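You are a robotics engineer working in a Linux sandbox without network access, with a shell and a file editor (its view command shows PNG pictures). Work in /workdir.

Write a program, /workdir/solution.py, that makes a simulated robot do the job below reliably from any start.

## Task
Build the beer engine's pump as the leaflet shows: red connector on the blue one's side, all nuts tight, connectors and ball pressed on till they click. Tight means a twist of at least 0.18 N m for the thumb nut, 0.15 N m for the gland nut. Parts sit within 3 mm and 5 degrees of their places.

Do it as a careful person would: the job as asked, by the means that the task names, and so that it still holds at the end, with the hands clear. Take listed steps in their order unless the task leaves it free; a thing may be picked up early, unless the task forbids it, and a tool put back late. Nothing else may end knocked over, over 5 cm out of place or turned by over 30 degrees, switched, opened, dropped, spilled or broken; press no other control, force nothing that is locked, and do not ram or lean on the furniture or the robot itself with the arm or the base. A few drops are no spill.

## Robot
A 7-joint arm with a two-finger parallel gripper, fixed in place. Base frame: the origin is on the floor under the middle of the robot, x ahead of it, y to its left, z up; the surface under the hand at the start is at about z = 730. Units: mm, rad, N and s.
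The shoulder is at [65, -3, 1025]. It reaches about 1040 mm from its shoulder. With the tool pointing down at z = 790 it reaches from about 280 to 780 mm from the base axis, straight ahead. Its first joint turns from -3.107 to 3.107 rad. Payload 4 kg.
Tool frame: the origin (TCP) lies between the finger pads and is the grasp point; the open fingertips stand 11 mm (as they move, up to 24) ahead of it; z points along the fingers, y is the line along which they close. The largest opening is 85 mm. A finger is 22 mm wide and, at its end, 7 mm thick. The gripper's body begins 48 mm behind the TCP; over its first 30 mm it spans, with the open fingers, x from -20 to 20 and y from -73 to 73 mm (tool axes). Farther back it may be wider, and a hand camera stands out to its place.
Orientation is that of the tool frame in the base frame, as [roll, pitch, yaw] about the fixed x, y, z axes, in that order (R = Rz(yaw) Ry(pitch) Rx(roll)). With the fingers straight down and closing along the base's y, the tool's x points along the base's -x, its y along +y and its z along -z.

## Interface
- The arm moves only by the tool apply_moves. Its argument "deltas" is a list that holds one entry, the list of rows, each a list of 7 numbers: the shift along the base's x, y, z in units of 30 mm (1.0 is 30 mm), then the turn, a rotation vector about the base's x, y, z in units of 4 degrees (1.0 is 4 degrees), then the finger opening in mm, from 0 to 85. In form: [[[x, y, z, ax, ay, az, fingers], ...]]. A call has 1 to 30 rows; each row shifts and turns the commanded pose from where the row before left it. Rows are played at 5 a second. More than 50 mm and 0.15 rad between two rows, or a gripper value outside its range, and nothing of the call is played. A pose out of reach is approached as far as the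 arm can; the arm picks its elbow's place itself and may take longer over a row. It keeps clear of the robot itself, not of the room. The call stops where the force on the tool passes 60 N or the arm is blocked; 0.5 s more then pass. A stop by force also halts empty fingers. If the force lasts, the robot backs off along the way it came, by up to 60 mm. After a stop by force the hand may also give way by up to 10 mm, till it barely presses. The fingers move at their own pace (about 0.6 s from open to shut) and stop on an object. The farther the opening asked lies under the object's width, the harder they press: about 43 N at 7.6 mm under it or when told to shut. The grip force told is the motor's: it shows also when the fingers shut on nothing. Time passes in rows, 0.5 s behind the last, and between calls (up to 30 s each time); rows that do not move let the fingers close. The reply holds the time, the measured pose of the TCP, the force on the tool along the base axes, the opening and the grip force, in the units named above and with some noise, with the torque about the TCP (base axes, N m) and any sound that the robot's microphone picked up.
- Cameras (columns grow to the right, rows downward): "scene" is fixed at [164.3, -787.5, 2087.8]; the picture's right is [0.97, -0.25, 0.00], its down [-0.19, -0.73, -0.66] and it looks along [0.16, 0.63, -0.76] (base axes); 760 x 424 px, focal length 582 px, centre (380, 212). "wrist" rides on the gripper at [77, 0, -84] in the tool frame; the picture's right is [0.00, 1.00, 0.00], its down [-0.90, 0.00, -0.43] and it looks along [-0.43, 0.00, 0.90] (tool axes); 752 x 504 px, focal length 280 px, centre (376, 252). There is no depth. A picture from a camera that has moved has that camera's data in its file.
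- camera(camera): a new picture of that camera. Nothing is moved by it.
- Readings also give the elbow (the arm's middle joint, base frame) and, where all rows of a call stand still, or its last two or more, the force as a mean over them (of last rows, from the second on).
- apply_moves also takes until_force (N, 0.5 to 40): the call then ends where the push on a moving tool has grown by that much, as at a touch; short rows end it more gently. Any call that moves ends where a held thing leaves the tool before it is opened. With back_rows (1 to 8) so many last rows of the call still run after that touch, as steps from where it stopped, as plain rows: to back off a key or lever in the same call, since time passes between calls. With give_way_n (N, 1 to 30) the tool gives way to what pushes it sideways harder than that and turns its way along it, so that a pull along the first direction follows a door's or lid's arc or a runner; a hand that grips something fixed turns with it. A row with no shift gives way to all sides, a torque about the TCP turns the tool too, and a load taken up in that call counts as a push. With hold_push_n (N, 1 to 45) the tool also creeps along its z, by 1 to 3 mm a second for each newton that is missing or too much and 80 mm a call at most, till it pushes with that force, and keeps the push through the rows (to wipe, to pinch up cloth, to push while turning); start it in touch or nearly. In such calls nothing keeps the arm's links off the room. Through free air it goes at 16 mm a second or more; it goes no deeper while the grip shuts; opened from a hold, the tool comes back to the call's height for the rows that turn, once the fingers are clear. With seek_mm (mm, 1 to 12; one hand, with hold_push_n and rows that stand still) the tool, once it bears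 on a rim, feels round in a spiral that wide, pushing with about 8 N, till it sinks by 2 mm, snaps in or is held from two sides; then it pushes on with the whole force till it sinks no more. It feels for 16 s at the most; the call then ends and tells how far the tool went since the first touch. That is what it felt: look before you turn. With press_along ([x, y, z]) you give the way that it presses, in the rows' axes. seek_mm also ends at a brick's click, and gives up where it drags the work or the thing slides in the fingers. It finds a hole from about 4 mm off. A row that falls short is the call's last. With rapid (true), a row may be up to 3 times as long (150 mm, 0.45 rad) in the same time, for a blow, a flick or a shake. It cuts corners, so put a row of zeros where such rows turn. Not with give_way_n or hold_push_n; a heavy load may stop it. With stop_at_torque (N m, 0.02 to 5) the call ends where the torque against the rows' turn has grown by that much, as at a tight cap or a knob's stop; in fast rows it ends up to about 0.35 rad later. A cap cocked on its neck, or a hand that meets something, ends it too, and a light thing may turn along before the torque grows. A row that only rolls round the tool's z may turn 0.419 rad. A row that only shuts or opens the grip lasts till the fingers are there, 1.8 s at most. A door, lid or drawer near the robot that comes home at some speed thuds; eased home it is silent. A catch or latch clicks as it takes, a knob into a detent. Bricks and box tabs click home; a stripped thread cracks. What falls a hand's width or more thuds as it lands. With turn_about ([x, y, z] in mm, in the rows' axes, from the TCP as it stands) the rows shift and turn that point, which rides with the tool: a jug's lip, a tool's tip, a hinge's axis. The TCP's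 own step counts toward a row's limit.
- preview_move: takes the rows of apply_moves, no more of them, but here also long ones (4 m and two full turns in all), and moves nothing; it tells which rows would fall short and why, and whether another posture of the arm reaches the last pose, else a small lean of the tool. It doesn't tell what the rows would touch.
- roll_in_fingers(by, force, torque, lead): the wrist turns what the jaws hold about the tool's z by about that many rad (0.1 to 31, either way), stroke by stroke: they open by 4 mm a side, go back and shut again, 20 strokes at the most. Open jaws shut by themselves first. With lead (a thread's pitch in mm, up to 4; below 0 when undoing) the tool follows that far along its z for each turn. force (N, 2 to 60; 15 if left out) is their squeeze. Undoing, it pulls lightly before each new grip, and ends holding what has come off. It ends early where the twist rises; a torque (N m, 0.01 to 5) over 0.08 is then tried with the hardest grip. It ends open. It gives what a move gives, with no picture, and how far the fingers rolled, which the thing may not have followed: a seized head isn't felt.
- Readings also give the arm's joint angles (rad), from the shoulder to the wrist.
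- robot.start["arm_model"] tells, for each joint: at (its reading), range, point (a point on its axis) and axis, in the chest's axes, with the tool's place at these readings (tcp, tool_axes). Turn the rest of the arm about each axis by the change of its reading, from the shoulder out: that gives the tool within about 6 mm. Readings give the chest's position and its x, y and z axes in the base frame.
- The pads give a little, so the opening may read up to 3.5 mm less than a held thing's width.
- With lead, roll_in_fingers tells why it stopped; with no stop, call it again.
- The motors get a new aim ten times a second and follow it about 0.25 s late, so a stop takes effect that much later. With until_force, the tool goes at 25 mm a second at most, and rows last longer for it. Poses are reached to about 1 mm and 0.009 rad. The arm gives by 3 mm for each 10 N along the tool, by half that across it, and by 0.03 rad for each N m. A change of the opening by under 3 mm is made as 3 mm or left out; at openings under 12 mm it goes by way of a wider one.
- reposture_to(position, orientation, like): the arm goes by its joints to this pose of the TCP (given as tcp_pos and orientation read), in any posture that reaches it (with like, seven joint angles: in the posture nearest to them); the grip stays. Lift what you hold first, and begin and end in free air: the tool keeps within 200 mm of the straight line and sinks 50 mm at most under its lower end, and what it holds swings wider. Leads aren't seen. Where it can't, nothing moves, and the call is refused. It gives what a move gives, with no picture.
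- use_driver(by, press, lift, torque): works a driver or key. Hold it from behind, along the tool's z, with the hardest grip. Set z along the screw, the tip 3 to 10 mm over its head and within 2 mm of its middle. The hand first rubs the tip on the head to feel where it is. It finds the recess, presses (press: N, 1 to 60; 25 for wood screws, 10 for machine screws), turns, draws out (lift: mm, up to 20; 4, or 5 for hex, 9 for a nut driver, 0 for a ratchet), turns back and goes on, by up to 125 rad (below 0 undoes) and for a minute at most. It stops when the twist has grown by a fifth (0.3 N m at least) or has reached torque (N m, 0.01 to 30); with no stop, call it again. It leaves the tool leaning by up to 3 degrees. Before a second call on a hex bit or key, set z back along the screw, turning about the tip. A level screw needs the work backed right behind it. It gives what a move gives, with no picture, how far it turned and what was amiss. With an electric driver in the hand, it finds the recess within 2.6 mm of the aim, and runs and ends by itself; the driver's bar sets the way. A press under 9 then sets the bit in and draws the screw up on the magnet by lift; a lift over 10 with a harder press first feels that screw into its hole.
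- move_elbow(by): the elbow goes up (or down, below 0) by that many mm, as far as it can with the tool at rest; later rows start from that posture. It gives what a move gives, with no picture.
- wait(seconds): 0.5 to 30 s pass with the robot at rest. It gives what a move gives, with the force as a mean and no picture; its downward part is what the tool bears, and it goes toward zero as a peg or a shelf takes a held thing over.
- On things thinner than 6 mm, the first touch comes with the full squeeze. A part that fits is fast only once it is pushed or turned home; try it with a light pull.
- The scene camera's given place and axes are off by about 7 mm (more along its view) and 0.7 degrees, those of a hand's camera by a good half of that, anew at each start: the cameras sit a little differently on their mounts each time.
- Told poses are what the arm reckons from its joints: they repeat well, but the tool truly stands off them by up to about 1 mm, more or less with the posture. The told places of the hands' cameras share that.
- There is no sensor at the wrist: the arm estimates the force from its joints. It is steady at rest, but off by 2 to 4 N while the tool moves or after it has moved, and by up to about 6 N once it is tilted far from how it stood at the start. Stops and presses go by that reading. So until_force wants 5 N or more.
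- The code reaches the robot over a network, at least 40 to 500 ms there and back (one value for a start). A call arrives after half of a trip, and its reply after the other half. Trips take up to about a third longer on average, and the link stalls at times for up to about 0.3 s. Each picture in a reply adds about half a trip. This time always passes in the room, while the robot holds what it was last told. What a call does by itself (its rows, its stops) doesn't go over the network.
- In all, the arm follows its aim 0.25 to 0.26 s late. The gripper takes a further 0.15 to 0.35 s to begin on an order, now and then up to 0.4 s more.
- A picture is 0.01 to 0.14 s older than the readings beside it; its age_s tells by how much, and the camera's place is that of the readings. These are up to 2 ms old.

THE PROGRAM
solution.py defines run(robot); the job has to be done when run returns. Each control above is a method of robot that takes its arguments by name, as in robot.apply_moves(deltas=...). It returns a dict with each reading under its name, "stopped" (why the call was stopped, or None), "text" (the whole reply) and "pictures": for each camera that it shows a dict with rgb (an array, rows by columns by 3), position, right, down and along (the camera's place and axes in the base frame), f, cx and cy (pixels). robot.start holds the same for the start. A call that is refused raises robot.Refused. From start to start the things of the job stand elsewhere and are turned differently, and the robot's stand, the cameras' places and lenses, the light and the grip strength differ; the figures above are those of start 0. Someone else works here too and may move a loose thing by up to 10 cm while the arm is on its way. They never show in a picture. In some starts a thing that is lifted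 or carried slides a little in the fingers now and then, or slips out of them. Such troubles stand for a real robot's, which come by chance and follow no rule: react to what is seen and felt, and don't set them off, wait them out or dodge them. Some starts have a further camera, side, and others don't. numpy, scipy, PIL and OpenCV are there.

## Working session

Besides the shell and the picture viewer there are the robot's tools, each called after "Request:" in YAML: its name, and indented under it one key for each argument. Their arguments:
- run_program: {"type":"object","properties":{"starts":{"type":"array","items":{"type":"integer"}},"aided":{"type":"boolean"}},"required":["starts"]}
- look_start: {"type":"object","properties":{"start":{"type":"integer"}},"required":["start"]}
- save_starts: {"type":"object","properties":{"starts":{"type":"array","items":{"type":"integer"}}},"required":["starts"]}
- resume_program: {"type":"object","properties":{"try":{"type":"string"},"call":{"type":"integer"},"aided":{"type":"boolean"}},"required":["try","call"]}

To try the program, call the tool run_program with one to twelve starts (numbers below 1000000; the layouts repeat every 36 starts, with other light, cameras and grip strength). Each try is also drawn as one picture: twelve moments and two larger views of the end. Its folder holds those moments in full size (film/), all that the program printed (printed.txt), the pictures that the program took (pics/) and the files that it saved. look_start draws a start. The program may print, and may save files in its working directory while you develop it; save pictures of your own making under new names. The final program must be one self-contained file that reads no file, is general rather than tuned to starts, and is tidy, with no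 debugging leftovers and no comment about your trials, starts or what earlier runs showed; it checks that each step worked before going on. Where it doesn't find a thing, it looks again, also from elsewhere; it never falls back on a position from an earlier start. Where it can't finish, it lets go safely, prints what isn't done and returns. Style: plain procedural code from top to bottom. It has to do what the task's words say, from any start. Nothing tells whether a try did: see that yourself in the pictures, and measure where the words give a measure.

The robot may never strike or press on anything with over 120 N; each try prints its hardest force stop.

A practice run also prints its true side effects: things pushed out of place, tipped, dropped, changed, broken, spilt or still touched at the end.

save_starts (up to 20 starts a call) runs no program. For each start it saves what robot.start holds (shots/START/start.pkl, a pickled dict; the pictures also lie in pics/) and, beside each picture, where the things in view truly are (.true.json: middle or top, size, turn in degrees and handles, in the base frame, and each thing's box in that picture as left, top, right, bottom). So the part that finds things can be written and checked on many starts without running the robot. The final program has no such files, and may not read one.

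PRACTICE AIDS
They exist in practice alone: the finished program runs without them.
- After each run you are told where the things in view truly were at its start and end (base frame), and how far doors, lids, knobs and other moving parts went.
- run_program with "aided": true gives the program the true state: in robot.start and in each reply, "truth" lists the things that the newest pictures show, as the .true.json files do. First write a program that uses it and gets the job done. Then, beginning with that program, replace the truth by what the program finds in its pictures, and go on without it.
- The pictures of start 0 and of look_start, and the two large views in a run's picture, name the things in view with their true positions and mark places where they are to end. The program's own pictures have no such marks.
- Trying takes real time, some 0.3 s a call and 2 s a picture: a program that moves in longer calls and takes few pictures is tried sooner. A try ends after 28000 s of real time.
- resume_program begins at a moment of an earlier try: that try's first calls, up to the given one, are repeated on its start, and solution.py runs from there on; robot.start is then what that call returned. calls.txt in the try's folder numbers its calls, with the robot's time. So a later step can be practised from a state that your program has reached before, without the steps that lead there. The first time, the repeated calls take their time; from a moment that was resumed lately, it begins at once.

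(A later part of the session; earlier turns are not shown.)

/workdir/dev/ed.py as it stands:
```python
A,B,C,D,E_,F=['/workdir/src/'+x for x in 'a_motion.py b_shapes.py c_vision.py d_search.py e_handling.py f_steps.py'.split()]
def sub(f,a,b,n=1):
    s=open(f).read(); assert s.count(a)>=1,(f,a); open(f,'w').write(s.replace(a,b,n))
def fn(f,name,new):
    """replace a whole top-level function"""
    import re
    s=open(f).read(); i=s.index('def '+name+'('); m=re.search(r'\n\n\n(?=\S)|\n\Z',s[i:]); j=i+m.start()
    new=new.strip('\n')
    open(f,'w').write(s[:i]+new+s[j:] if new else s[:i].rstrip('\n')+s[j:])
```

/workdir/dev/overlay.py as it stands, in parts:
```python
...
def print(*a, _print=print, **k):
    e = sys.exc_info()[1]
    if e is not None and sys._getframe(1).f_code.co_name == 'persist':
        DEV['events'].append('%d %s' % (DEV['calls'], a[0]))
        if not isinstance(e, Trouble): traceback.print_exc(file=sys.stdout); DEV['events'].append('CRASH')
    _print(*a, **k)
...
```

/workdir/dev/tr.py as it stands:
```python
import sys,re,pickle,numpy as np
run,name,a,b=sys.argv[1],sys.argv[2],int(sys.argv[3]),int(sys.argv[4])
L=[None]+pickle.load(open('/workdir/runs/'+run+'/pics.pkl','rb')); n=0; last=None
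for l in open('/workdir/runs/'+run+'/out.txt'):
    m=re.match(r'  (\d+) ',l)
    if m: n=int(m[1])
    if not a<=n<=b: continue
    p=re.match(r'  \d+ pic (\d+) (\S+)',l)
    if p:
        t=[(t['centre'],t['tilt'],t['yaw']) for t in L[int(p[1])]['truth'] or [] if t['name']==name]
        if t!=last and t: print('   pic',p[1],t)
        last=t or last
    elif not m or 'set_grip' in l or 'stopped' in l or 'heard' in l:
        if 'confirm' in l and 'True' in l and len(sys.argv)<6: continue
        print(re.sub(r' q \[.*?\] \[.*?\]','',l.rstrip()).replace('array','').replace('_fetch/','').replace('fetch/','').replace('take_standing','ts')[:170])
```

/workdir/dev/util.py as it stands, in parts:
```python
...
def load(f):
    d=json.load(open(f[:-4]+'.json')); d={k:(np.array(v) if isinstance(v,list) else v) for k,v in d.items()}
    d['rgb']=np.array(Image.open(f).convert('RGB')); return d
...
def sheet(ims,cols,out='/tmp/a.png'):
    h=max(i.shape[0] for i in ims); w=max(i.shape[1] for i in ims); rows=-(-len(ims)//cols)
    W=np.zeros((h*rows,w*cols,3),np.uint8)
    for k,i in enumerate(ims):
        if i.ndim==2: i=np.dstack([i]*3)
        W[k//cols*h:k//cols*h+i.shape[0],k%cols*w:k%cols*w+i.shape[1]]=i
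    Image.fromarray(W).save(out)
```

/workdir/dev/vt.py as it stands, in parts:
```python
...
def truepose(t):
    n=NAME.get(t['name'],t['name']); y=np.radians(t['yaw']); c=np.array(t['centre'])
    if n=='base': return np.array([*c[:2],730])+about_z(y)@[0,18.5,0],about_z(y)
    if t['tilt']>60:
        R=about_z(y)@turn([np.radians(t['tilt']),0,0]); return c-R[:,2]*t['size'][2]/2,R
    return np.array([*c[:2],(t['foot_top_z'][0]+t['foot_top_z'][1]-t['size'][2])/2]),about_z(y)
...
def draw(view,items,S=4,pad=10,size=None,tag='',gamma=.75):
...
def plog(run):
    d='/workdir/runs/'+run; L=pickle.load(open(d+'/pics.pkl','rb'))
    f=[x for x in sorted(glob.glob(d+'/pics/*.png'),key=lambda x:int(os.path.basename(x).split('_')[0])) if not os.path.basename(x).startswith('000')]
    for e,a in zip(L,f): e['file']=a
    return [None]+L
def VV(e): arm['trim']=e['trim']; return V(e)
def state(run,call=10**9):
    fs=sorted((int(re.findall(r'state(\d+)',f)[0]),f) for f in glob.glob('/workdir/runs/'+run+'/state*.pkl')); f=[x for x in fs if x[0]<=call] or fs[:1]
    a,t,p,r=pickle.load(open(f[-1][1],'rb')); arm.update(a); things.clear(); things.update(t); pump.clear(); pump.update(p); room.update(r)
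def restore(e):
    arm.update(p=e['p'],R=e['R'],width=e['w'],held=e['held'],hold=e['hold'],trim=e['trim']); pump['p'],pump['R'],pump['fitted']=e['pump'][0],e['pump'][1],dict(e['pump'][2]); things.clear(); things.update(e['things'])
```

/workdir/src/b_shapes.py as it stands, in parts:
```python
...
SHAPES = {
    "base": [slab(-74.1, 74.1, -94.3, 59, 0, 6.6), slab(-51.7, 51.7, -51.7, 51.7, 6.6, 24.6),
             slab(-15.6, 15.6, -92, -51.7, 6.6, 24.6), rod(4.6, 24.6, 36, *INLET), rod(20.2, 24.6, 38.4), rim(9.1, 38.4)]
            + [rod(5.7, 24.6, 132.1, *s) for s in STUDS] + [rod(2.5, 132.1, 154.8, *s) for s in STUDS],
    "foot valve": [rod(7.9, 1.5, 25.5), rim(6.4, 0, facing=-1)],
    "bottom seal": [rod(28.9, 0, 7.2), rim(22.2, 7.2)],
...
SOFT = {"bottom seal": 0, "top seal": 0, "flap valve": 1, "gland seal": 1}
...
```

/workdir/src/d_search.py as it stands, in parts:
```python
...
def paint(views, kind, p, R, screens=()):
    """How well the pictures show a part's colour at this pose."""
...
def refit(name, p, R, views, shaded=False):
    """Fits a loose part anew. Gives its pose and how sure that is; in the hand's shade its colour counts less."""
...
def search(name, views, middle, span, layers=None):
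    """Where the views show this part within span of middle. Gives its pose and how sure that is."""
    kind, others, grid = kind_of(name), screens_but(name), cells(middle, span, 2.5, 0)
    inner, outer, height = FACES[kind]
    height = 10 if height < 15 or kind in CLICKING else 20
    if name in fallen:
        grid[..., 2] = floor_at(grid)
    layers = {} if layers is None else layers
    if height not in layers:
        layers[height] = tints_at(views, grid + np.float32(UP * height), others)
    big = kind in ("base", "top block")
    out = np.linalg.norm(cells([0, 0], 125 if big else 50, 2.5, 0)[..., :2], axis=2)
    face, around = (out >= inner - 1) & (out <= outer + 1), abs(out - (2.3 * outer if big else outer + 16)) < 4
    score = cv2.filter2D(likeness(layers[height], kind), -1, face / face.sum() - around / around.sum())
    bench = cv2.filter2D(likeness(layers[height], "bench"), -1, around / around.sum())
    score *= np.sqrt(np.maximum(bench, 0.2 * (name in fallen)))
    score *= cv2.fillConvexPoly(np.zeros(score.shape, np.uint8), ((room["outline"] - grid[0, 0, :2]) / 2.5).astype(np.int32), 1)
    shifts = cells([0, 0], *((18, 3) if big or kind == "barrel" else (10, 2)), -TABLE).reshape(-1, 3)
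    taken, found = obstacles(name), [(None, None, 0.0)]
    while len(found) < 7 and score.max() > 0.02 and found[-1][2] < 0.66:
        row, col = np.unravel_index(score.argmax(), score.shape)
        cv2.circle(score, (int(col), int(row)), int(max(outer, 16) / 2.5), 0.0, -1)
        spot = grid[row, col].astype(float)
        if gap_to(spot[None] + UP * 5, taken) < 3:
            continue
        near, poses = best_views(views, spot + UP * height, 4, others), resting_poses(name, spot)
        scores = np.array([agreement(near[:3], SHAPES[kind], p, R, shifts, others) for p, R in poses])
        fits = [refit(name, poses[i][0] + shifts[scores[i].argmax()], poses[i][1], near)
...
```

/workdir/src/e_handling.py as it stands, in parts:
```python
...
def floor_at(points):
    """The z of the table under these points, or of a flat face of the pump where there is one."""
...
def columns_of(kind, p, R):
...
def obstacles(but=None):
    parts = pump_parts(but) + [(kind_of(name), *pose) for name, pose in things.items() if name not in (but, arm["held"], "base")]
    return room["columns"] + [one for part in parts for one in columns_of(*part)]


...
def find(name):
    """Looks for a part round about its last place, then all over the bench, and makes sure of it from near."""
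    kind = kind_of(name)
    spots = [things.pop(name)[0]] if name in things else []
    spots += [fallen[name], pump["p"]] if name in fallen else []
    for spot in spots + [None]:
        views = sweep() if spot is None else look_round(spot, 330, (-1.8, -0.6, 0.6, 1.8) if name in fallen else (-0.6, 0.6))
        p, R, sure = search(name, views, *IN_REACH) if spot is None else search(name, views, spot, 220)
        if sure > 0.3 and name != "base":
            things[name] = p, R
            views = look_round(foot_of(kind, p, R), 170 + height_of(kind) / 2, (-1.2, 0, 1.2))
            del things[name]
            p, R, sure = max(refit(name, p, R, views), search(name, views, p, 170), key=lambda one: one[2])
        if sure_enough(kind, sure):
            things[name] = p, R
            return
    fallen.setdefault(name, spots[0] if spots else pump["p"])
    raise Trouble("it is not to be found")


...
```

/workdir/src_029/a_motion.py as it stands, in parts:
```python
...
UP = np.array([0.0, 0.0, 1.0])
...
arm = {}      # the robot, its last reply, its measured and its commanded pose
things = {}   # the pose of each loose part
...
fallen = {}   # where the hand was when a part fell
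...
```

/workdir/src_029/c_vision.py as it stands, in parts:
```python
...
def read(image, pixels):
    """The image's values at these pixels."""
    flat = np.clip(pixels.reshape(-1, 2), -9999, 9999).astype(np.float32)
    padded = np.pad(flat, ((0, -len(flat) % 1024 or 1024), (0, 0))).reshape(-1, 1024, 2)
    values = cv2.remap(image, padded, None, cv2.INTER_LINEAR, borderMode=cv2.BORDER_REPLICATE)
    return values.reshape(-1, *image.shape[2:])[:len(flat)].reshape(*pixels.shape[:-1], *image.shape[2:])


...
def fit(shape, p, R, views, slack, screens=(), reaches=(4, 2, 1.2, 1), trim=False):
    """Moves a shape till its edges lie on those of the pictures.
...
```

```bash
cd /workdir; python3 dev/tr.py 030_start2000 "top seal" 275 333; echo; python3 dev/tr.py 030_start2000 "rod ball" 333 520 | cut -c1-150 | head -90
```

```text
== top seal 275
   pic 106 [([277.0, 433.0, 734.0], 0, 134.0)]
  286 496s ts/take/set_grip   ('tcp', ([277. , 433.6, 759.1])) F [0.5 0.2 0. ] w 32.7 0.1
   pic 108 [([277.0, 433.0, 764.0], 1, 134.0)]
    > check_hold top seal [-0.49 -0.29 -0.  ] 0.7
  290 503s bring/travel   ('part', ([-142.19, -119.57,  177.8 ])) F [ 1.1 -0.3  0.1] w 0.0 25.4 heard: thud
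   pic 109 [([261.0, 383.0, 734.0], 180, -166.0)]
top seal: it does not show on the fingers
  297 514s free_hand/set_down/let_go/set_grip   ('tcp', ([235. , 404.3, 758.3])) F [ 0.8 -0.1  0.2] w 14.1 0.1
== top seal 298
    > search top seal [258.07 390.26 730.  ] [0. 0. 1.] 0.77
    > confirm top seal False [258.07 390.26 730.  ] [0. 0. 1.] 0.77
  311 530s ts/take/set_grip   ('tcp', ([258. , 390.5, 759.4])) F [-0.3 -1.3  1.6] w 32.1 0.1
top seal: it does not show on the fingers
  319 542s free_hand/set_down/let_go/set_grip   ('tcp', ([234.4, 404.5, 758.5])) F [ 0.5 -0.3  0.1] w 14.1 0.0
== top seal 320
   pic 114 [([258.0, 390.0, 734.0], 180, -160.0)]
    > search top seal [258.02 390.22 730.  ] [0. 0. 1.] 0.77
    > confirm top seal False [258.02 390.22 730.  ] [0. 0. 1.] 0.77
  330 554s ts/take/set_grip   ('tcp', ([257.9, 390.2, 759.1])) F [ 0.9 -0.2  0.5] w 32.1 0.1
top seal: it does not show on the fingers
== ball 333

   pic 117 [([684.0, 302.0, 739.0], 84, 160.0)]
top seal: it does not show on the fingers
== ball 333
    > search ball [763.56 249.33 737.61] [0.5  0.86 0.12] 0.15
    > search ball [679.38 287.74 737.61] [0.32 0.94 0.12] 0.74
    > search ball [682.25 286.63 737.61] [0.29 0.95 0.12] 0.54
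    > confirm ball False [678.7  287.77 737.61] [0.33 0.94 0.12] 0.21
    > search ball [793.28 273.14 737.61] [-0.87 -0.48  0.12] 0.11
    > search ball [679.06 287.27 737.61] [0.34 0.93 0.12] 0.62
    > search ball [683.91 286.1  737.61] [0.24 0.96 0.12] 0.54
    > confirm ball False [678.77 287.64 737.61] [0.34 0.93 0.12] 0.22
    > search ball [816.56 256.32 737.61] [0.27 0.96 0.12] 0.13
    > search ball [683.98 295.32 730.  ] [0. 0. 1.] 0.65
    > search ball [683.25 286.21 737.61] [0.27 0.96 0.12] 0.57
    > confirm ball False [683.25 286.21 737.61] [0.27 0.96 0.12] 0.25
    > search ball [762.69 256.88 737.61] [0.71 0.7  0.12] 0.1
    > search ball [678.11 288.07 737.61] [0.5  0.86 0.12] 0.6
    > search ball [684.49 286.72 737.61] [0.09 0.99 0.12] 0.56
    > confirm ball False [684.49 286.72 737.61] [0.09 0.99 0.12] 0.0
    > search ball [820.64 418.51 737.61] [ 0.29 -0.95  0.12] 0.45
    > search ball [679.06 287.49 737.61] [0.3  0.95 0.12] 0.64
    > search ball [682.28 286.37 737.61] [0.29 0.95 0.12] 0.56
    > confirm ball False [678.09 287.83 737.61] [0.36 0.92 0.12] 0.22
    > search ball [765.81 235.78 737.61] [-0.48  0.87  0.12] 0.1
    > search ball [679.17 287.73 737.61] [0.31 0.94 0.12] 0.73
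    > search ball [681.96 286.63 737.61] [0.31 0.94 0.12] 0.55
    > confirm ball False [678.63 287.74 737.61] [0.34 0.93 0.12] 0.35
ball: it could not be gripped
  431 756s free_hand/set_down/let_go/set_grip   ('tcp', ([233.3, 404.3, 758.6])) F [0.  0.6 0.6] w 14.1 0.0
== ball 432
  442 773s ts/stand_up/take_anyhow/take/set_grip   ('tcp', ([686.8, 307.9, 755. ])) F [-0.7  0.  -0.3] w 20.7 32.0
   pic 162 [([685.0, 302.0, 767.0], 84, 160.0)]
    > check_hold ball [ 0.48 -0.32  0.  ] 0.75
  449 786s ts/stand_up/set_down  until_force=8 ('part', ([447.09, 100.88,  21.61])) F [-1.4 -0.2 -0.5] w 20.7 32.0 stopped in row 2: the force on the 
  450 788s ts/stand_up/set_down/let_go/set_grip   ('tcp', ([607.3, -88.6, 769. ])) F [-1.3  0.  -0.2] w 39.3 0.1
   pic 163 [([609.0, -90.0, 739.0], 84, -118.0)]
  463 811s ts/stand_up/take/set_grip   ('tcp', ([593.7, -82.2, 755. ])) F [ 0.5  1.  -0.4] w 20.7 32.0
   pic 165 [([609.0, -90.0, 767.0], 84, -119.0)]
    > check_hold ball [ 0.02 -0.24  0.02] 0.65
  470 824s ts/stand_up/set_down/let_go/set_grip   ('tcp', ([624.5, -84.7, 766.4])) F [ 1.  -0.7  0.2] w 39.3 0.1
   pic 166 [([614.0, -92.0, 746.0], 0, -61.0)]
  482 840s ts/take/set_grip   ('tcp', ([614.1, -91.2, 768.8])) F [-0.5  0.6  0.3] w 20.7 32.3
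   pic 168 [([614.0, -92.0, 775.0], 0, -61.0)]
    > check_hold ball [ 0.46 -0.4   0.  ] 0.71
   pic 169 [([612.0, 9.0, 739.0], 84, -9.0)]
ball: it slipped out of the fingers
  489 850s free_hand/set_grip   ('tcp', ([589.5,  77.6, 824.6])) F [-0.9  0.1  0.9] w 12.0 0.1
    > search ball [611.79  -6.18 737.61] [0.09 0.99 0.12] 0.73
    > search ball [612.69  -6.37 737.61] [0.03 0.99 0.12] 0.46
    > search ball [349.49 274.35 762.21] [0.27 0.96 0.12] 0.27
```

```bash
cd /workdir; python3 dev/tr.py 030_start2000 "rod ball" 489 620 | cut -c1-150 | head -40; grep -n "pic" runs/030_start2000/out.txt | sed -n 169,180p; python3 dev/tr.py 030_start2000 "pump barrel" 85 191 | cut -c1-150
```

```text
  489 850s free_hand/set_grip   ('tcp', ([589.5,  77.6, 824.6])) F [-0.9  0.1  0.9] w 12.0 0.1
   pic 170 [([612.0, 9.0, 739.0], 84, -9.0)]
    > search ball [611.79  -6.18 737.61] [0.09 0.99 0.12] 0.73
    > search ball [612.69  -6.37 737.61] [0.03 0.99 0.12] 0.46
    > search ball [349.49 274.35 762.21] [0.27 0.96 0.12] 0.27
    > search ball [490.59 919.02 737.61] [ 0.99 -0.05  0.12] 0.65
    > search ball [526.55 925.97 737.61] [-0.5  -0.86  0.12] 0.25
ball: it is not to be found
623:  488 pic 169 bring/travel/look
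629:  493 pic 170 find/look_round/look_from/look
631:  495 pic 171 find/look_round/look_from/look
633:  497 pic 172 find/look_round/look_from/look
635:  499 pic 173 find/look_round/look_from/look
638:  501 pic 174 find/look_round/look_from/look
640:  503 pic 175 find/look_round/look_from/look
642:  505 pic 176 find/look_round/look_from/look
645:  507 pic 177 find/look_round/look_from/look
647:  509 pic 178 find/look_round/look_from/look
649:  511 pic 179 find/look_round/look_from/look
651:  513 pic 180 find/look_round/look_from/look
== barrel 85
   pic 32 [([101.0, 511.0, 777.0], 0, -166.0)]
  94 176s ts/take/set_grip   ('tcp', ([101.1, 511.9, 815.9])) F [ 0.5 -0.2  0.6] w 50.4 31.9
   pic 34 [([101.0, 511.0, 806.0], 0, -166.0)]
    > check_hold barrel [-0.47  0.03  0.  ] 0.7
   pic 35 [([418.0, 858.0, 756.0], 90, 73.0)]
barrel: it slipped out of the fingers
  101 186s free_hand/set_grip   ('tcp', ([268.1, 457.1, 993. ])) F [-0.1 -0.3 -0.7] w 12.0 0.0
   pic 36 [([451.0, 966.0, 755.0], 90, 73.0)]
    > search barrel [515.31 240.75 754.96] [-0.97 -0.22  0.  ] 0.36
    > search barrel [703.87 228.03 754.96] [-0.22 -0.98  0.  ] 0.29
    > search barrel [561.29 149.71 754.96] [ 0.97 -0.23  0.  ] 0.29
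    > search barrel [535.94 797.83 754.96] [-0.67  0.74  0.  ] 0.24
barrel: it is not to be found
    > search barrel [417.65 218.38 754.96] [0.97 0.23 0.  ] 0.42
    > search barrel [287.98 220.76 754.96] [-0.02 -1.    0.  ] 0.3
    > search barrel [648.84 129.16 754.96] [-0.97  0.23  0.  ] 0.27
    > search barrel [467.79 865.95 754.96] [ 0.68 -0.73  0.  ] 0.22
barrel: it is not to be found
== gland seal 191
```

```bash
cd /workdir; python3 - <<'E'
import pickle,glob,re
for d in sorted(glob.glob('runs/030_*')):
    L=pickle.load(open(d+'/pics.pkl','rb'))
    seen={}
    for e in L:
        for t in e['truth'] or []:
            if t['name'] in('top seal','bottom seal') and t['tilt']>20: seen[t['name']]=t['tilt']
    o=open(d+'/out.txt').read()
    print(d,seen,len(re.findall('top seal: it does',o)),len(re.findall('bottom seal: it does',o)))
E
grep -h "^[a-z ]*[0-9]*: " runs/02[5-9]*/out.txt | sed 's/ [0-9]:/:/' | sort | uniq -c | sort -rn | head -50
```

```text
runs/030_start2000 {'top seal': 180} 3 0
runs/030_start2001 {} 1 1
runs/030_start2002 {} 0 0
runs/030_start2003 {} 0 1
runs/030_start2004 {} 1 0
runs/030_start2005 {} 0 1
runs/030_start2006 {} 0 0
runs/030_start2007 {} 1 1
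runs/030_start2008 {} 0 0
runs/030_start2009 {} 0 1
runs/030_start2010 {} 0 0
runs/030_start2011 {} 0 1
     15 lifting the hand: it is not to be found
     15 freeing the hand: it is not to be found
      9 thumb nut: it slipped out of the fingers
      8 top block: it is not to be found
      8 barrel: it is not to be found
      6 thumb nut: it is not to be found
      6 thumb nut: it does not get tight
      6 ball: it did not click
      5 red connector: it is not to be found
      5 blue connector: the hand cannot get at it
      5 ball: it could not be gripped
      4 top block: it does not go on
      4     else: take_standing(name, 1.05 if kd in OVERTURNING else 0.9)
      3 top block: it has slid in the fingers
      3 red connector: the hand cannot get at it
      2 top block: it slipped out of the fingers
      2 red connector: it slipped out of the fingers
      2 red connector: it does not go on
      2 piston: it does not go on
      2 foot valve: it slipped out of the fingers
      2 barrel: it slipped out of the fingers
      1 thumb nut: it does not go on
      1 red connector: it does not show in its place
      1 piston: it slipped out of the fingers
      1 piston: it has slid in the fingers
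      1 flap valve: it slipped out of the fingers
      1 blue connector: it slipped out of the fingers
      1 blue connector: it does not show in its place
```

```bash
cd /workdir/dev; cat > t42.py <<'E'
from vt import *
import vt
ims=[]
run='030_start2000'; L=plog(run); state(run,0); n='ball'; fallen[n]=np.array([589,77,730.])
e=L[174]; restore(e); arm['held']=None
p,R=things[n]
for ids in ((170,171,172,173),(174,175,176)):
    vs=[VV(L[i]) for i in ids]
    q,Q,s=refit(n,p,R,vs); sh=fit(SHAPES[n],q,Q,vs,[4,4,0,0,0,.1])[2]; print(s,sh,paint(vs,n,q,Q))
    for i,v in zip(ids,vs): ims.append(draw(v,[(SHAPES[n],q,Q)],size=380,pad=20,tag=str(i)))
sheet(ims,4)
E
python3 t42.py
```

```text
0.7293455 0.7286545195282339 0.43220082
0.46467695 0.5980417723766377 0.27053878
```

View /tmp/a.png

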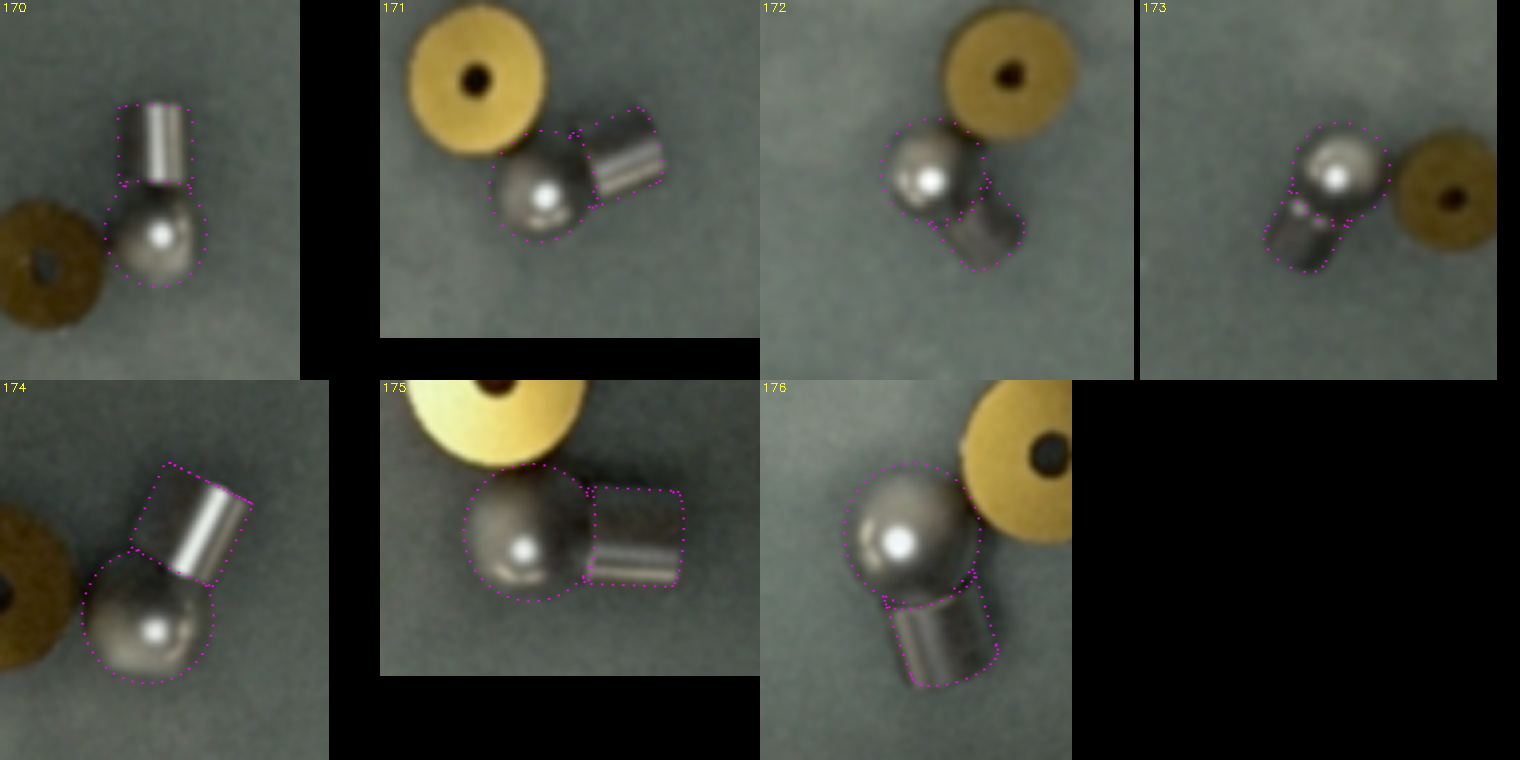

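```bash
cd /workdir/dev; cat > t43.py <<'E'
import pickle,glob,re,numpy as np
N={'piston':'piston','barrel':'pump barrel','ball':'rod ball','red connector':'outlet connector','blue connector':'inlet connector'}
for d in sorted(glob.glob('/workdir/runs/030_*')):
    L=[None]+pickle.load(open(d+'/pics.pkl','rb')); T={}; on=False; last=''
    for l in open(d+'/out.txt'):
        if l.startswith('=='): on=True
        m=re.match(r'  \d+ pic (\d+) (\S+)',l)
        if m and int(m[1])<len(L):
            k=int(m[1]); last=m[2]
            for t in L[k]['truth'] or []: T[t['name']]=t
        m=re.match(r'    > search (\D+?) \[(.*?)\] \[(.*?)\] (\S+)',l)
        if m and on and m[1] in ('piston','barrel','top block'):
            p=np.array(m[2].split(),float); ax=np.array(m[3].split(),float); t=T.get(N.get(m[1],m[1]))
            c=p+ax*{'piston':79,'barrel':47,'top block':17}[m[1]]
            print(d[-4:],k,last[-40:],m[1],p,ax,m[4],'TRUE' if np.linalg.norm(c-t['centre'])<15 else 'false',t['centre'],t['tilt'])
E
python3 t43.py
```

```text
2000 25 find/look_round/look_from/look piston [369.92 532.15 730.  ] [0. 0. 1.] 0.81 TRUE [370.0, 532.0, 810.0] 0
2000 28 find/look_round/look_from/look piston [370.18 532.19 730.  ] [0. 0. 1.] 0.8 TRUE [370.0, 532.0, 810.0] 0
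2000 39 find/look_round/look_from/look barrel [515.31 240.75 754.96] [-0.97 -0.22  0.  ] 0.36 false [451.0, 966.0, 755.0] 90
2000 42 find/look_round/look_from/look barrel [703.87 228.03 754.96] [-0.22 -0.98  0.  ] 0.29 false [451.0, 966.0, 755.0] 90
2000 46 find/look_round/look_from/look barrel [561.29 149.71 754.96] [ 0.97 -0.23  0.  ] 0.29 false [451.0, 966.0, 755.0] 90
2000 57 find/sweep/look_from/look barrel [535.94 797.83 754.96] [-0.67  0.74  0.  ] 0.24 false [451.0, 966.0, 755.0] 90
2000 61 find/look_round/look_from/look barrel [417.65 218.38 754.96] [0.97 0.23 0.  ] 0.42 false [451.0, 966.0, 755.0] 90
2000 64 find/look_round/look_from/look barrel [287.98 220.76 754.96] [-0.02 -1.    0.  ] 0.3 false [451.0, 966.0, 755.0] 90
2000 68 find/look_round/look_from/look barrel [648.84 129.16 754.96] [-0.97  0.23  0.  ] 0.27 false [451.0, 966.0, 755.0] 90
2000 79 find/sweep/look_from/look barrel [467.79 865.95 754.96] [ 0.68 -0.73  0.  ] 0.22 false [451.0, 966.0, 755.0] 90
2001 58 find/look_round/look_from/look barrel [259.9  548.26 730.  ] [0. 0. 1.] 0.58 TRUE [259.0, 548.0, 777.0] 0
2001 61 find/look_round/look_from/look barrel [259.33 548.52 730.  ] [0. 0. 1.] 0.53 TRUE [259.0, 548.0, 777.0] 0
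2001 79 find/look_round/look_from/look piston [247.89 550.04 730.  ] [0. 0. 1.] 0.89 TRUE [247.0, 550.0, 810.0] 0
2001 82 find/look_round/look_from/look piston [247.91 550.26 730.  ] [0. 0. 1.] 0.88 TRUE [247.0, 550.0, 810.0] 0
2002 25 find/look_round/look_from/look piston [439.3  430.75 730.  ] [0. 0. 1.] 0.87 TRUE [439.0, 431.0, 810.0] 0
2002 28 find/look_round/look_from/look piston [438.95 431.13 730.  ] [0. 0. 1.] 0.83 TRUE [439.0, 431.0, 810.0] 0
2002 39 find/look_round/look_from/look barrel [571.49 211.39 754.96] [-0.51  0.86  0.  ] 0.68 TRUE [547.0, 252.0, 756.0] 90
2002 42 find/look_round/look_from/look barrel [523.38 292.88 754.96] [ 0.51 -0.86  0.  ] 0.76 TRUE [547.0, 252.0, 756.0] 90
2002 49 /stand_up/find/look_round/look_from/look barrel [537.7  293.67 730.  ] [0. 0. 1.] 0.56 TRUE [538.0, 294.0, 777.0] 0
2002 52 /stand_up/find/look_round/look_from/look barrel [537.86 293.7  730.  ] [0. 0. 1.] 0.54 TRUE [538.0, 294.0, 777.0] 0
2002 77 find/look_round/look_from/look top block [ 403.71 -270.96  730.  ] [0. 0. 1.] 0.86 TRUE [404.0, -271.0, 747.0] 0
2002 80 find/look_round/look_from/look top block [ 403.68 -270.83  730.  ] [0. 0. 1.] 0.86 TRUE [404.0, -271.0, 747.0] 0
2003 55 find/look_round/look_from/look barrel [258.64 452.56 730.  ] [0. 0. 1.] 0.69 TRUE [260.0, 452.0, 777.0] 0
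2003 58 find/look_round/look_from/look barrel [258.02 451.96 730.  ] [0. 0. 1.] 0.54 TRUE [260.0, 452.0, 777.0] 0
2003 73 find/look_round/look_from/look piston [544.7  403.05 754.6 ] [0. 0. 1.] 0.44 false [277.0, 494.0, 744.0] 97
2003 76 find/look_round/look_from/look piston [537.   463.97 760.49] [-0.75 -0.65 -0.13] 0.47 false [277.0, 494.0, 744.0] 97
2004 25 find/look_round/look_from/look piston [550.47 187.01 730.  ] [0. 0. 1.] 0.83 TRUE [550.0, 186.0, 810.0] 0
2004 28 find/look_round/look_from/look piston [550.34 187.3  730.  ] [0. 0. 1.] 0.87 TRUE [550.0, 186.0, 810.0] 0
2004 39 find/look_round/look_from/look barrel [659.03  79.56 754.96] [-0.98 -0.2   0.  ] 0.62 TRUE [612.0, 71.0, 756.0] 90
2004 42 find/look_round/look_from/look barrel [658.84  81.44 754.96] [-0.98 -0.2   0.  ] 0.65 TRUE [612.0, 71.0, 756.0] 90
2004 49 /stand_up/find/look_round/look_from/look barrel [442.54 381.17 730.  ] [0. 0. 1.] 0.47 TRUE [442.0, 380.0, 777.0] 180
2004 52 /stand_up/find/look_round/look_from/look barrel [442.69 381.46 730.  ] [0. 0. 1.] 0.47 TRUE [442.0, 380.0, 777.0] 180
2006 25 find/look_round/look_from/look piston [329.98 366.83 730.  ] [0. 0. 1.] 0.81 TRUE [330.0, 366.0, 810.0] 0
2006 28 find/look_round/look_from/look piston [330.15 366.81 730.  ] [0. 0. 1.] 0.83 TRUE [330.0, 366.0, 810.0] 0
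2006 39 find/look_round/look_from/look barrel [241.56 553.09 754.96] [-0.87  0.49  0.  ] 0.67 TRUE [199.0, 576.0, 756.0] 90
2006 42 find/look_round/look_from/look barrel [158.9  600.08 754.96] [ 0.86 -0.5   0.  ] 0.65 TRUE [199.0, 576.0, 756.0] 90
2006 49 /stand_up/find/look_round/look_from/look barrel [106.98 538.62 730.  ] [0. 0. 1.] 0.55 TRUE [107.0, 538.0, 777.0] 0
2006 52 /stand_up/find/look_round/look_from/look barrel [106.86 539.   730.  ] [0. 0. 1.] 0.48 TRUE [107.0, 538.0, 777.0] 0
2007 47 find/look_round/look_from/look barrel [-31.09 486.25 754.96] [0.98 0.2  0.  ] 0.63 TRUE [14.0, 497.0, 756.0] 90
2007 50 find/look_round/look_from/look barrel [ 61.02 508.14 754.96] [-0.98 -0.2   0.  ] 0.57 TRUE [14.0, 497.0, 756.0] 90
2007 57 /stand_up/find/look_round/look_from/look barrel [100.78 518.91 730.  ] [0. 0. 1.] 0.58 TRUE [100.0, 519.0, 777.0] 180
2007 60 /stand_up/find/look_round/look_from/look barrel [100.76 519.14 730.  ] [0. 0. 1.] 0.58 TRUE [100.0, 519.0, 777.0] 180
2007 75 find/look_round/look_from/look piston [257.29 514.9  730.  ] [0. 0. 1.] 0.85 TRUE [256.0, 515.0, 810.0] 0
2007 78 find/look_round/look_from/look piston [257.19 514.87 730.  ] [0. 0. 1.] 0.88 TRUE [256.0, 515.0, 810.0] 0
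2008 25 find/look_round/look_from/look piston [466.95 308.63 760.49] [-0.94  0.31 -0.13] 0.29 false [468.0, 527.0, 783.0] 64
2008 29 find/look_round/look_from/look piston [586.08 435.04 753.89] [ 0.79 -0.6  -0.13] 0.45 false [468.0, 527.0, 783.0] 64
2008 32 find/look_round/look_from/look piston [433.07 466.79 753.89] [ 0.16  0.98 -0.13] 0.49 false [468.0, 527.0, 783.0] 64
2008 33 stand_up/take_anyhow/take/look_from/look piston [423.26 457.61 753.89] [ 0.52  0.84 -0.13] 0.55 false [468.0, 527.0, 783.0] 64
2008 34 stand_up/take_anyhow/take/look_from/look piston [419.3  452.11 753.89] [ 0.56  0.82 -0.13] 0.43 false [468.0, 527.0, 783.0] 64
2008 38 e/confirm/find/look_round/look_from/look piston [357.25 280.07 754.6 ] [0. 0. 1.] 0.37 false [468.0, 527.0, 783.0] 64
2008 41 e/confirm/find/look_round/look_from/look piston [410.06 336.36 778.49] [-0.23 -0.96 -0.13] 0.24 false [468.0, 527.0, 783.0] 64
2008 45 e/confirm/find/look_round/look_from/look piston [467.17 309.27 760.49] [-0.94  0.31 -0.13] 0.3 false [468.0, 527.0, 783.0] 64
2008 49 e/confirm/find/look_round/look_from/look piston [584.77 435.7  753.89] [ 0.79 -0.6  -0.13] 0.45 false [468.0, 527.0, 783.0] 64
2008 52 e/confirm/find/look_round/look_from/look piston [433.48 466.67 753.89] [ 0.13  0.98 -0.13] 0.48 false [468.0, 527.0, 783.0] 64
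2008 53 stand_up/take_anyhow/take/look_from/look piston [593.03 432.76 753.89] [-0.68  0.73 -0.13] 0.49 false [468.0, 527.0, 783.0] 64
2008 69 find/look_round/look_from/look barrel [169.41 341.19 730.  ] [0. 0. 1.] 0.67 TRUE [169.0, 342.0, 777.0] 0
2008 72 find/look_round/look_from/look barrel [168.91 341.43 730.  ] [0. 0. 1.] 0.5 TRUE [169.0, 342.0, 777.0] 0
2008 82 find/look_round/look_from/look top block [626.4  156.63 730.  ] [0. 0. 1.] 0.87 TRUE [627.0, 157.0, 747.0] 0
2008 85 find/look_round/look_from/look top block [626.57 156.66 730.  ] [0. 0. 1.] 0.88 TRUE [627.0, 157.0, 747.0] 0
2008 93 find/look_round/look_from/look top block [615.2  167.71 730.  ] [0. 0. 1.] 0.82 TRUE [616.0, 168.0, 747.0] 0
2008 96 find/look_round/look_from/look top block [615.27 167.54 730.  ] [0. 0. 1.] 0.86 TRUE [616.0, 168.0, 747.0] 0
2009 69 find/look_round/look_from/look barrel [312.83 331.75 730.  ] [0. 0. 1.] 0.78 TRUE [313.0, 332.0, 777.0] 0
2009 72 find/look_round/look_from/look barrel [417.43 175.41 754.96] [1.   0.03 0.  ] 0.22 false [313.0, 332.0, 777.0] 0
2009 90 find/look_round/look_from/look piston [205.06 580.74 730.  ] [0. 0. 1.] 0.86 TRUE [206.0, 581.0, 810.0] 0
2009 93 find/look_round/look_from/look piston [205.38 581.06 730.  ] [0. 0. 1.] 0.84 TRUE [206.0, 581.0, 810.0] 0
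2010 25 find/look_round/look_from/look piston [337.92 404.42 754.6 ] [0. 0. 1.] 0.55 false [193.0, 847.0, 14.0] 97
2010 28 find/look_round/look_from/look piston [322.02 493.49 760.49] [ 0.16 -0.98 -0.13] 0.35 false [193.0, 847.0, 14.0] 97
2010 32 find/look_round/look_from/look piston [589.24 653.28 753.89] [ 0.75 -0.65 -0.13] 0.51 false [193.0, 847.0, 14.0] 97
2010 35 find/look_round/look_from/look piston [435.44 523.73 760.49] [ 0.15 -0.98 -0.13] 0.5 false [193.0, 847.0, 14.0] 97
2010 55 find/look_round/look_from/look barrel [288.39 543.94 730.  ] [0. 0. 1.] 0.54 TRUE [289.0, 544.0, 777.0] 0
2010 58 find/look_round/look_from/look barrel [288.37 544.2  730.  ] [0. 0. 1.] 0.47 TRUE [289.0, 544.0, 777.0] 0
2011 56 find/look_round/look_from/look barrel [365.02 463.84 754.96] [0.48 0.88 0.  ] 0.69 TRUE [387.0, 505.0, 756.0] 90
2011 59 find/look_round/look_from/look barrel [363.91 464.16 754.96] [0.48 0.88 0.  ] 0.65 TRUE [387.0, 505.0, 756.0] 90
2011 69 /stand_up/find/look_round/look_from/look barrel [204.27 520.89 730.  ] [0. 0. 1.] 0.57 TRUE [205.0, 520.0, 777.0] 0
2011 72 /stand_up/find/look_round/look_from/look barrel [204.66 520.74 730.  ] [0. 0. 1.] 0.55 TRUE [205.0, 520.0, 777.0] 0
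2011 90 find/look_round/look_from/look piston [149.7 534.3 730. ] [0. 0. 1.] 0.87 TRUE [150.0, 534.0, 810.0] 0
2011 93 find/look_round/look_from/look piston [150.06 534.03 730.  ] [0. 0. 1.] 0.83 TRUE [150.0, 534.0, 810.0] 0
```

```bash
cd /workdir/dev; python3 tr.py 030_start2003 piston 208 245 | cut -c1-150; cat > t44.py <<'E'
from vt import *
import vt
ims=[]
run='030_start2003'; L=plog(run); state(run,208); n='piston'
e=L[73]; restore(e); arm['held']=None; fallen[n]=L[69]['p']*[1,1,0]+UP*730; print(fallen, things.keys())
vs=[VV(L[i]) for i in (70,71,72,73)]
t=[t for t in L[72]['truth'] if t['name']=='piston'][0]; print(t)
p,R=truepose(t); print(p,R[:,2])
_r=refit
def refit2(*a):
    r=_r(*a); print('   refit',r[0],r[1][:,2],round(r[2],2)); return r
vt.refit=refit2
print(search(n,vs,fallen[n],220))
q,Q,s=_r(n,p,R,vs); print(q,s)
for i,v in zip((70,71,72,73),vs): ims.append(draw(v,[(SHAPES[n],q,Q)],size=480,pad=40,tag=str(i)))
sheet(ims,2)
E
python3 t44.py
```

```text
   pic 65 [([198.0, 624.0, 810.0], 0, -127.0)]
    > refit_pump 0.24 [501.18 394.26 730.  ] 0.86
    > seen_in_place barrel True [ 0.45  0.21 34.  ] [0.75, 0.74] 0.13 [(([ 1.23, -1.36, 81.  ]), 0)]
== piston 208
  219 323s ts/take/set_grip   ('tcp', ([195.7, 623.6, 876. ])) F [ 0.1  0.  -0.2] w 10.0 29.1
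   pic 68 [([197.0, 624.0, 838.0], 0, -127.0)]
    > check_hold piston [-0.54  0.21  0.  ] 0.87
   pic 69 [([277.0, 494.0, 744.0], 97, 89.0)]
piston: it slipped out of the fingers
  226 332s free_hand/set_grip   ('tcp', ([422.4, 487.8, 919. ])) F [ 0.3 -0.6  0.3] w 12.1 0.1
    > search piston [544.7  403.05 754.6 ] [0. 0. 1.] 0.44
    > search piston [537.   463.97 760.49] [-0.75 -0.65 -0.13] 0.47
== piston 241
    > search flap valve [454.75 645.32 730.  ] [0. 0. 1.] 0.91
    > confirm flap valve False [454.75 645.32 730.  ] [0. 0. 1.] 0.91
{'piston': array([422.4, 487.8, 730. ])} dict_keys(['flap valve', 'top seal', 'top block', 'thumb nut 1', 'thumb nut 2', 'thumb nut 3', 'thumb nut 4', 'gland seal', 'gland nut', 'blue connector', 'red connector', 'ball'])
{'name': 'piston', 'centre': [277.0, 494.0, 744.0], 'size': [42.0, 42.0, 160.0], 'yaw': 89.0, 'tilt': 97, 'foot_top_z': [709.0, 779.0]}
[197.61 495.39 753.75] [ 0.99 -0.02 -0.12]
   refit [479.89 375.3  778.49] [-0.9  -0.42 -0.13] 0.31
   refit [447.33 375.62 778.49] [ 0.98 -0.15 -0.13] 0.28
   refit [469.3  376.88 778.49] [-0.87 -0.48 -0.13] 0.29
   refit [463.09 372.7  778.49] [ 0.43 -0.9  -0.13] 0.25
   refit [468.14 374.05 778.49] [ 0.38 -0.92 -0.13] 0.27
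   refit [494.95 336.71 754.6 ] [0. 0. 1.] 0.36
   refit [491.09 346.67 778.49] [ 0.34 -0.93 -0.13] 0.24
   refit [491.6  345.54 778.49] [ 0.28 -0.95 -0.13] 0.25
   refit [490.57 347.12 778.49] [ 0.34 -0.93 -0.13] 0.25
   refit [490.55 348.36 778.49] [ 0.41 -0.9  -0.13] 0.23
   refit [523.69 472.68 778.49] [-0.86 -0.49 -0.13] 0.31
   refit [522.99 473.43 778.49] [-0.84 -0.52 -0.13] 0.33
   refit [506.14 451.65 754.6 ] [0. 0. 1.] 0.26
   refit [497.48 473.41 778.49] [ 0.6  -0.79 -0.13] 0.38
   refit [523.02 473.67 778.49] [-0.83 -0.54 -0.13] 0.33
   refit [555.43 436.17 778.49] [-0.77 -0.63 -0.13] 0.32
   refit [532.75 423.34 778.49] [ 0.6  -0.79 -0.13] 0.27
   refit [554.98 436.74 778.49] [-0.77 -0.62 -0.13] 0.34
   refit [534.22 415.03 754.6 ] [0. 0. 1.] 0.29
   refit [536.33 424.38 778.49] [ 0.7  -0.71 -0.13] 0.26
   refit [564.87 424.47 778.49] [-0.76 -0.64 -0.13] 0.34
   refit [564.41 424.71 778.49] [-0.74 -0.66 -0.13] 0.34
   refit [544.7  403.05 754.6 ] [0. 0. 1.] 0.44
   refit [537.51 417.42 778.49] [ 0.63 -0.77 -0.13] 0.3
   refit [564.1  425.49 778.49] [-0.78 -0.62 -0.13] 0.32
   refit [530.28 470.43 760.49] [-0.83 -0.55 -0.13] 0.34
   refit [530.53 469.14 760.49] [-0.87 -0.48 -0.13] 0.32
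   refit [530.14 470.59 760.49] [-0.84 -0.53 -0.13] 0.35
   refit [529.6  470.96 760.49] [-0.8  -0.59 -0.13] 0.36
   refit [531.17 471.48 760.49] [-0.67 -0.73 -0.13] 0.39
(array([544.7 , 403.05, 754.6 ]), array([[1., 0., 0.],
       [0., 1., 0.],
       [0., 0., 1.]]), np.float32(0.4379989))
[198.06 493.34 753.75] 0.15405037
```

View /tmp/a.png

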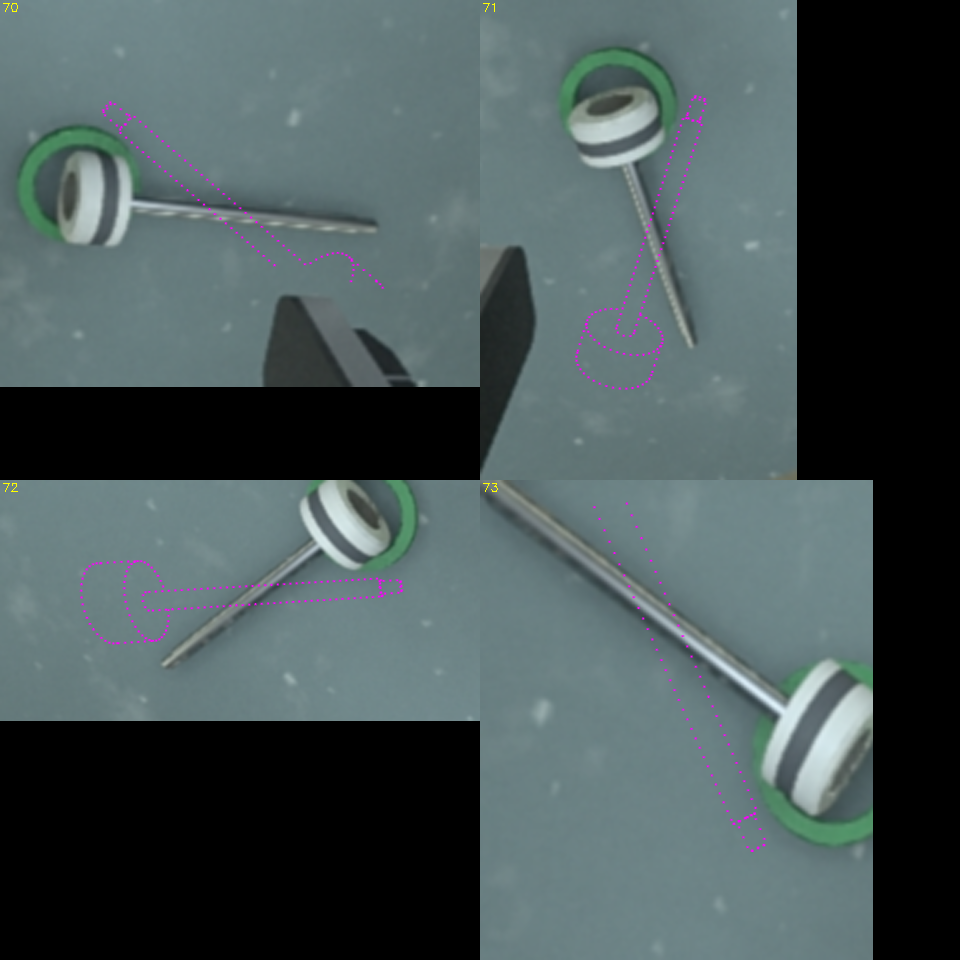

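```bash
cd /workdir/dev; cat > e1.py <<'E'
exec(open('ed.py').read())
sub(D,'''    if name in fallen:
        grid[..., 2] = floor_at(grid)
''','''    taken = obstacles(name)
    if name in fallen:
        flat = [one for other, pose in things.items() if other in SOFT for one in columns_of(other, *pose)]
        taken = [one for one in taken if one not in flat]
    if name in fallen and kind not in ("barrel", "piston", "top block"):
        grid[..., 2] = floor_at(grid)
''')
sub(D,'''    taken, found = obstacles(name), [(None, None, 0.0)]
''','''    found = [(None, None, 0.0)]
''')
sub(E_,'''            p, R, sure = max(refit(name, p, R, views), search(name, views, p, 170), key=lambda one: one[2])
''','''            q, Q, near = refit(name, p, R, views)
            p, R, sure = max((q, Q, max(near, 0.6 * near + 0.4 * sure)), search(name, views, p, 170), key=lambda one: one[2])
''')
E
python3 e1.py; python3 t44.py 2>&1 | tail -12; grep -n "search\|: it" ../runs/030_start2005/out.txt | tail -22;  grep -n " pic " ../runs/030_start2005/out.txt | sed -n 28,40p
```

```text
{'piston': array([422.4, 487.8, 730. ])} dict_keys(['flap valve', 'top seal', 'top block', 'thumb nut 1', 'thumb nut 2', 'thumb nut 3', 'thumb nut 4', 'gland seal', 'gland nut', 'blue connector', 'red connector', 'ball'])
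{'name': 'piston', 'centre': [277.0, 494.0, 744.0], 'size': [42.0, 42.0, 160.0], 'yaw': 89.0, 'tilt': 97, 'foot_top_z': [709.0, 779.0]}
[197.61 495.39 753.75] [ 0.99 -0.02 -0.12]
   refit [342.4  535.55 753.89] [-0.84 -0.52 -0.13] 0.69
   refit [342.37 535.59 753.89] [-0.84 -0.52 -0.13] 0.68
   refit [342.04 536.11 753.89] [-0.82 -0.56 -0.13] 0.55
   refit [342.91 534.9  753.89] [-0.86 -0.49 -0.13] 0.57
   refit [343.18 534.59 753.89] [-0.88 -0.46 -0.13] 0.54
(array([342.4 , 535.55, 753.89]), array([[ 0.11,  0.52, -0.84],
       [ 0.07, -0.85, -0.52],
       [-0.99,  0.  , -0.13]]), np.float32(0.68761873))
[198.06 493.34 753.75] 0.15405037
48:    > search gland seal [643.27 417.05 730.  ] [0. 0. 1.] 0.9
49:    > search gland nut [537.   187.31 730.  ] [0. 0. 1.] 0.81
50:    > search blue connector [541.94 325.14 739.29] [0.33 0.94 0.  ] 0.86
51:    > search red connector [576.09 394.98 739.29] [ 1.   -0.06  0.  ] 0.81
52:    > search barrel [192.77 541.2  730.  ] [0. 0. 1.] 0.63
53:    > search ball [620.91  97.32 737.61] [0.97 0.22 0.12] 0.69
144:foot valve: it slipped out of the fingers
155:    > search foot valve [407.03 619.48 737.89] [0.76 0.65 0.  ] 0.74
163:    > search foot valve [427.38 635.62 737.89] [-0.77 -0.63  0.  ] 0.7
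198:    > search foot valve [718.81  18.39 730.  ] [0. 0. 1.] 0.87
206:    > search foot valve [719.15  18.07 730.  ] [0. 0. 1.] 0.85
271:bottom seal: it does not show on the fingers
282:    > search bottom seal [ 89.58 703.48 730.  ] [0. 0. 1.] 0.14
291:    > search bottom seal [293.1  566.13 730.  ] [0. 0. 1.] 0.15
301:    > search bottom seal [194.24 421.27 730.  ] [0. 0. 1.] 0.27
311:    > search bottom seal [338.41 288.97 730.  ] [0. 0. 1.] 0.22
330:    > search bottom seal [1006.2   309.56  730.  ] [0. 0. 1.] 0.15
331:bottom seal: it is not to be found
341:    > search bottom seal [197.68 422.97 730.  ] [0. 0. 1.] 0.25
350:    > search bottom seal [348.3  290.91 730.  ] [0. 0. 1.] 0.16
369:    > search bottom seal [636.14 116.65 730.  ] [0. 0. 1.] 0.11
370:bottom seal: it is not to be found
122:  92 pic 28 draw_base_nearer/inspect/look_from/look
126:  94 pic 29 take_standing/take/look_from/look
130:  97 pic 30 take_standing/take/look
139:  104 pic 31 take_standing/take/look
143:  107 pic 32 bring/travel/look
148:  111 pic 33 find/look_round/look_from/look
150:  113 pic 34 find/look_round/look_from/look
152:  115 pic 35 find/look_round/look_from/look
154:  117 pic 36 find/look_round/look_from/look
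158:  120 pic 37 find/look_round/look_from/look
160:  122 pic 38 find/look_round/look_from/look
162:  124 pic 39 find/look_round/look_from/look
167:  127 pic 40 take_standing/stand_up/take/look_from/look
```

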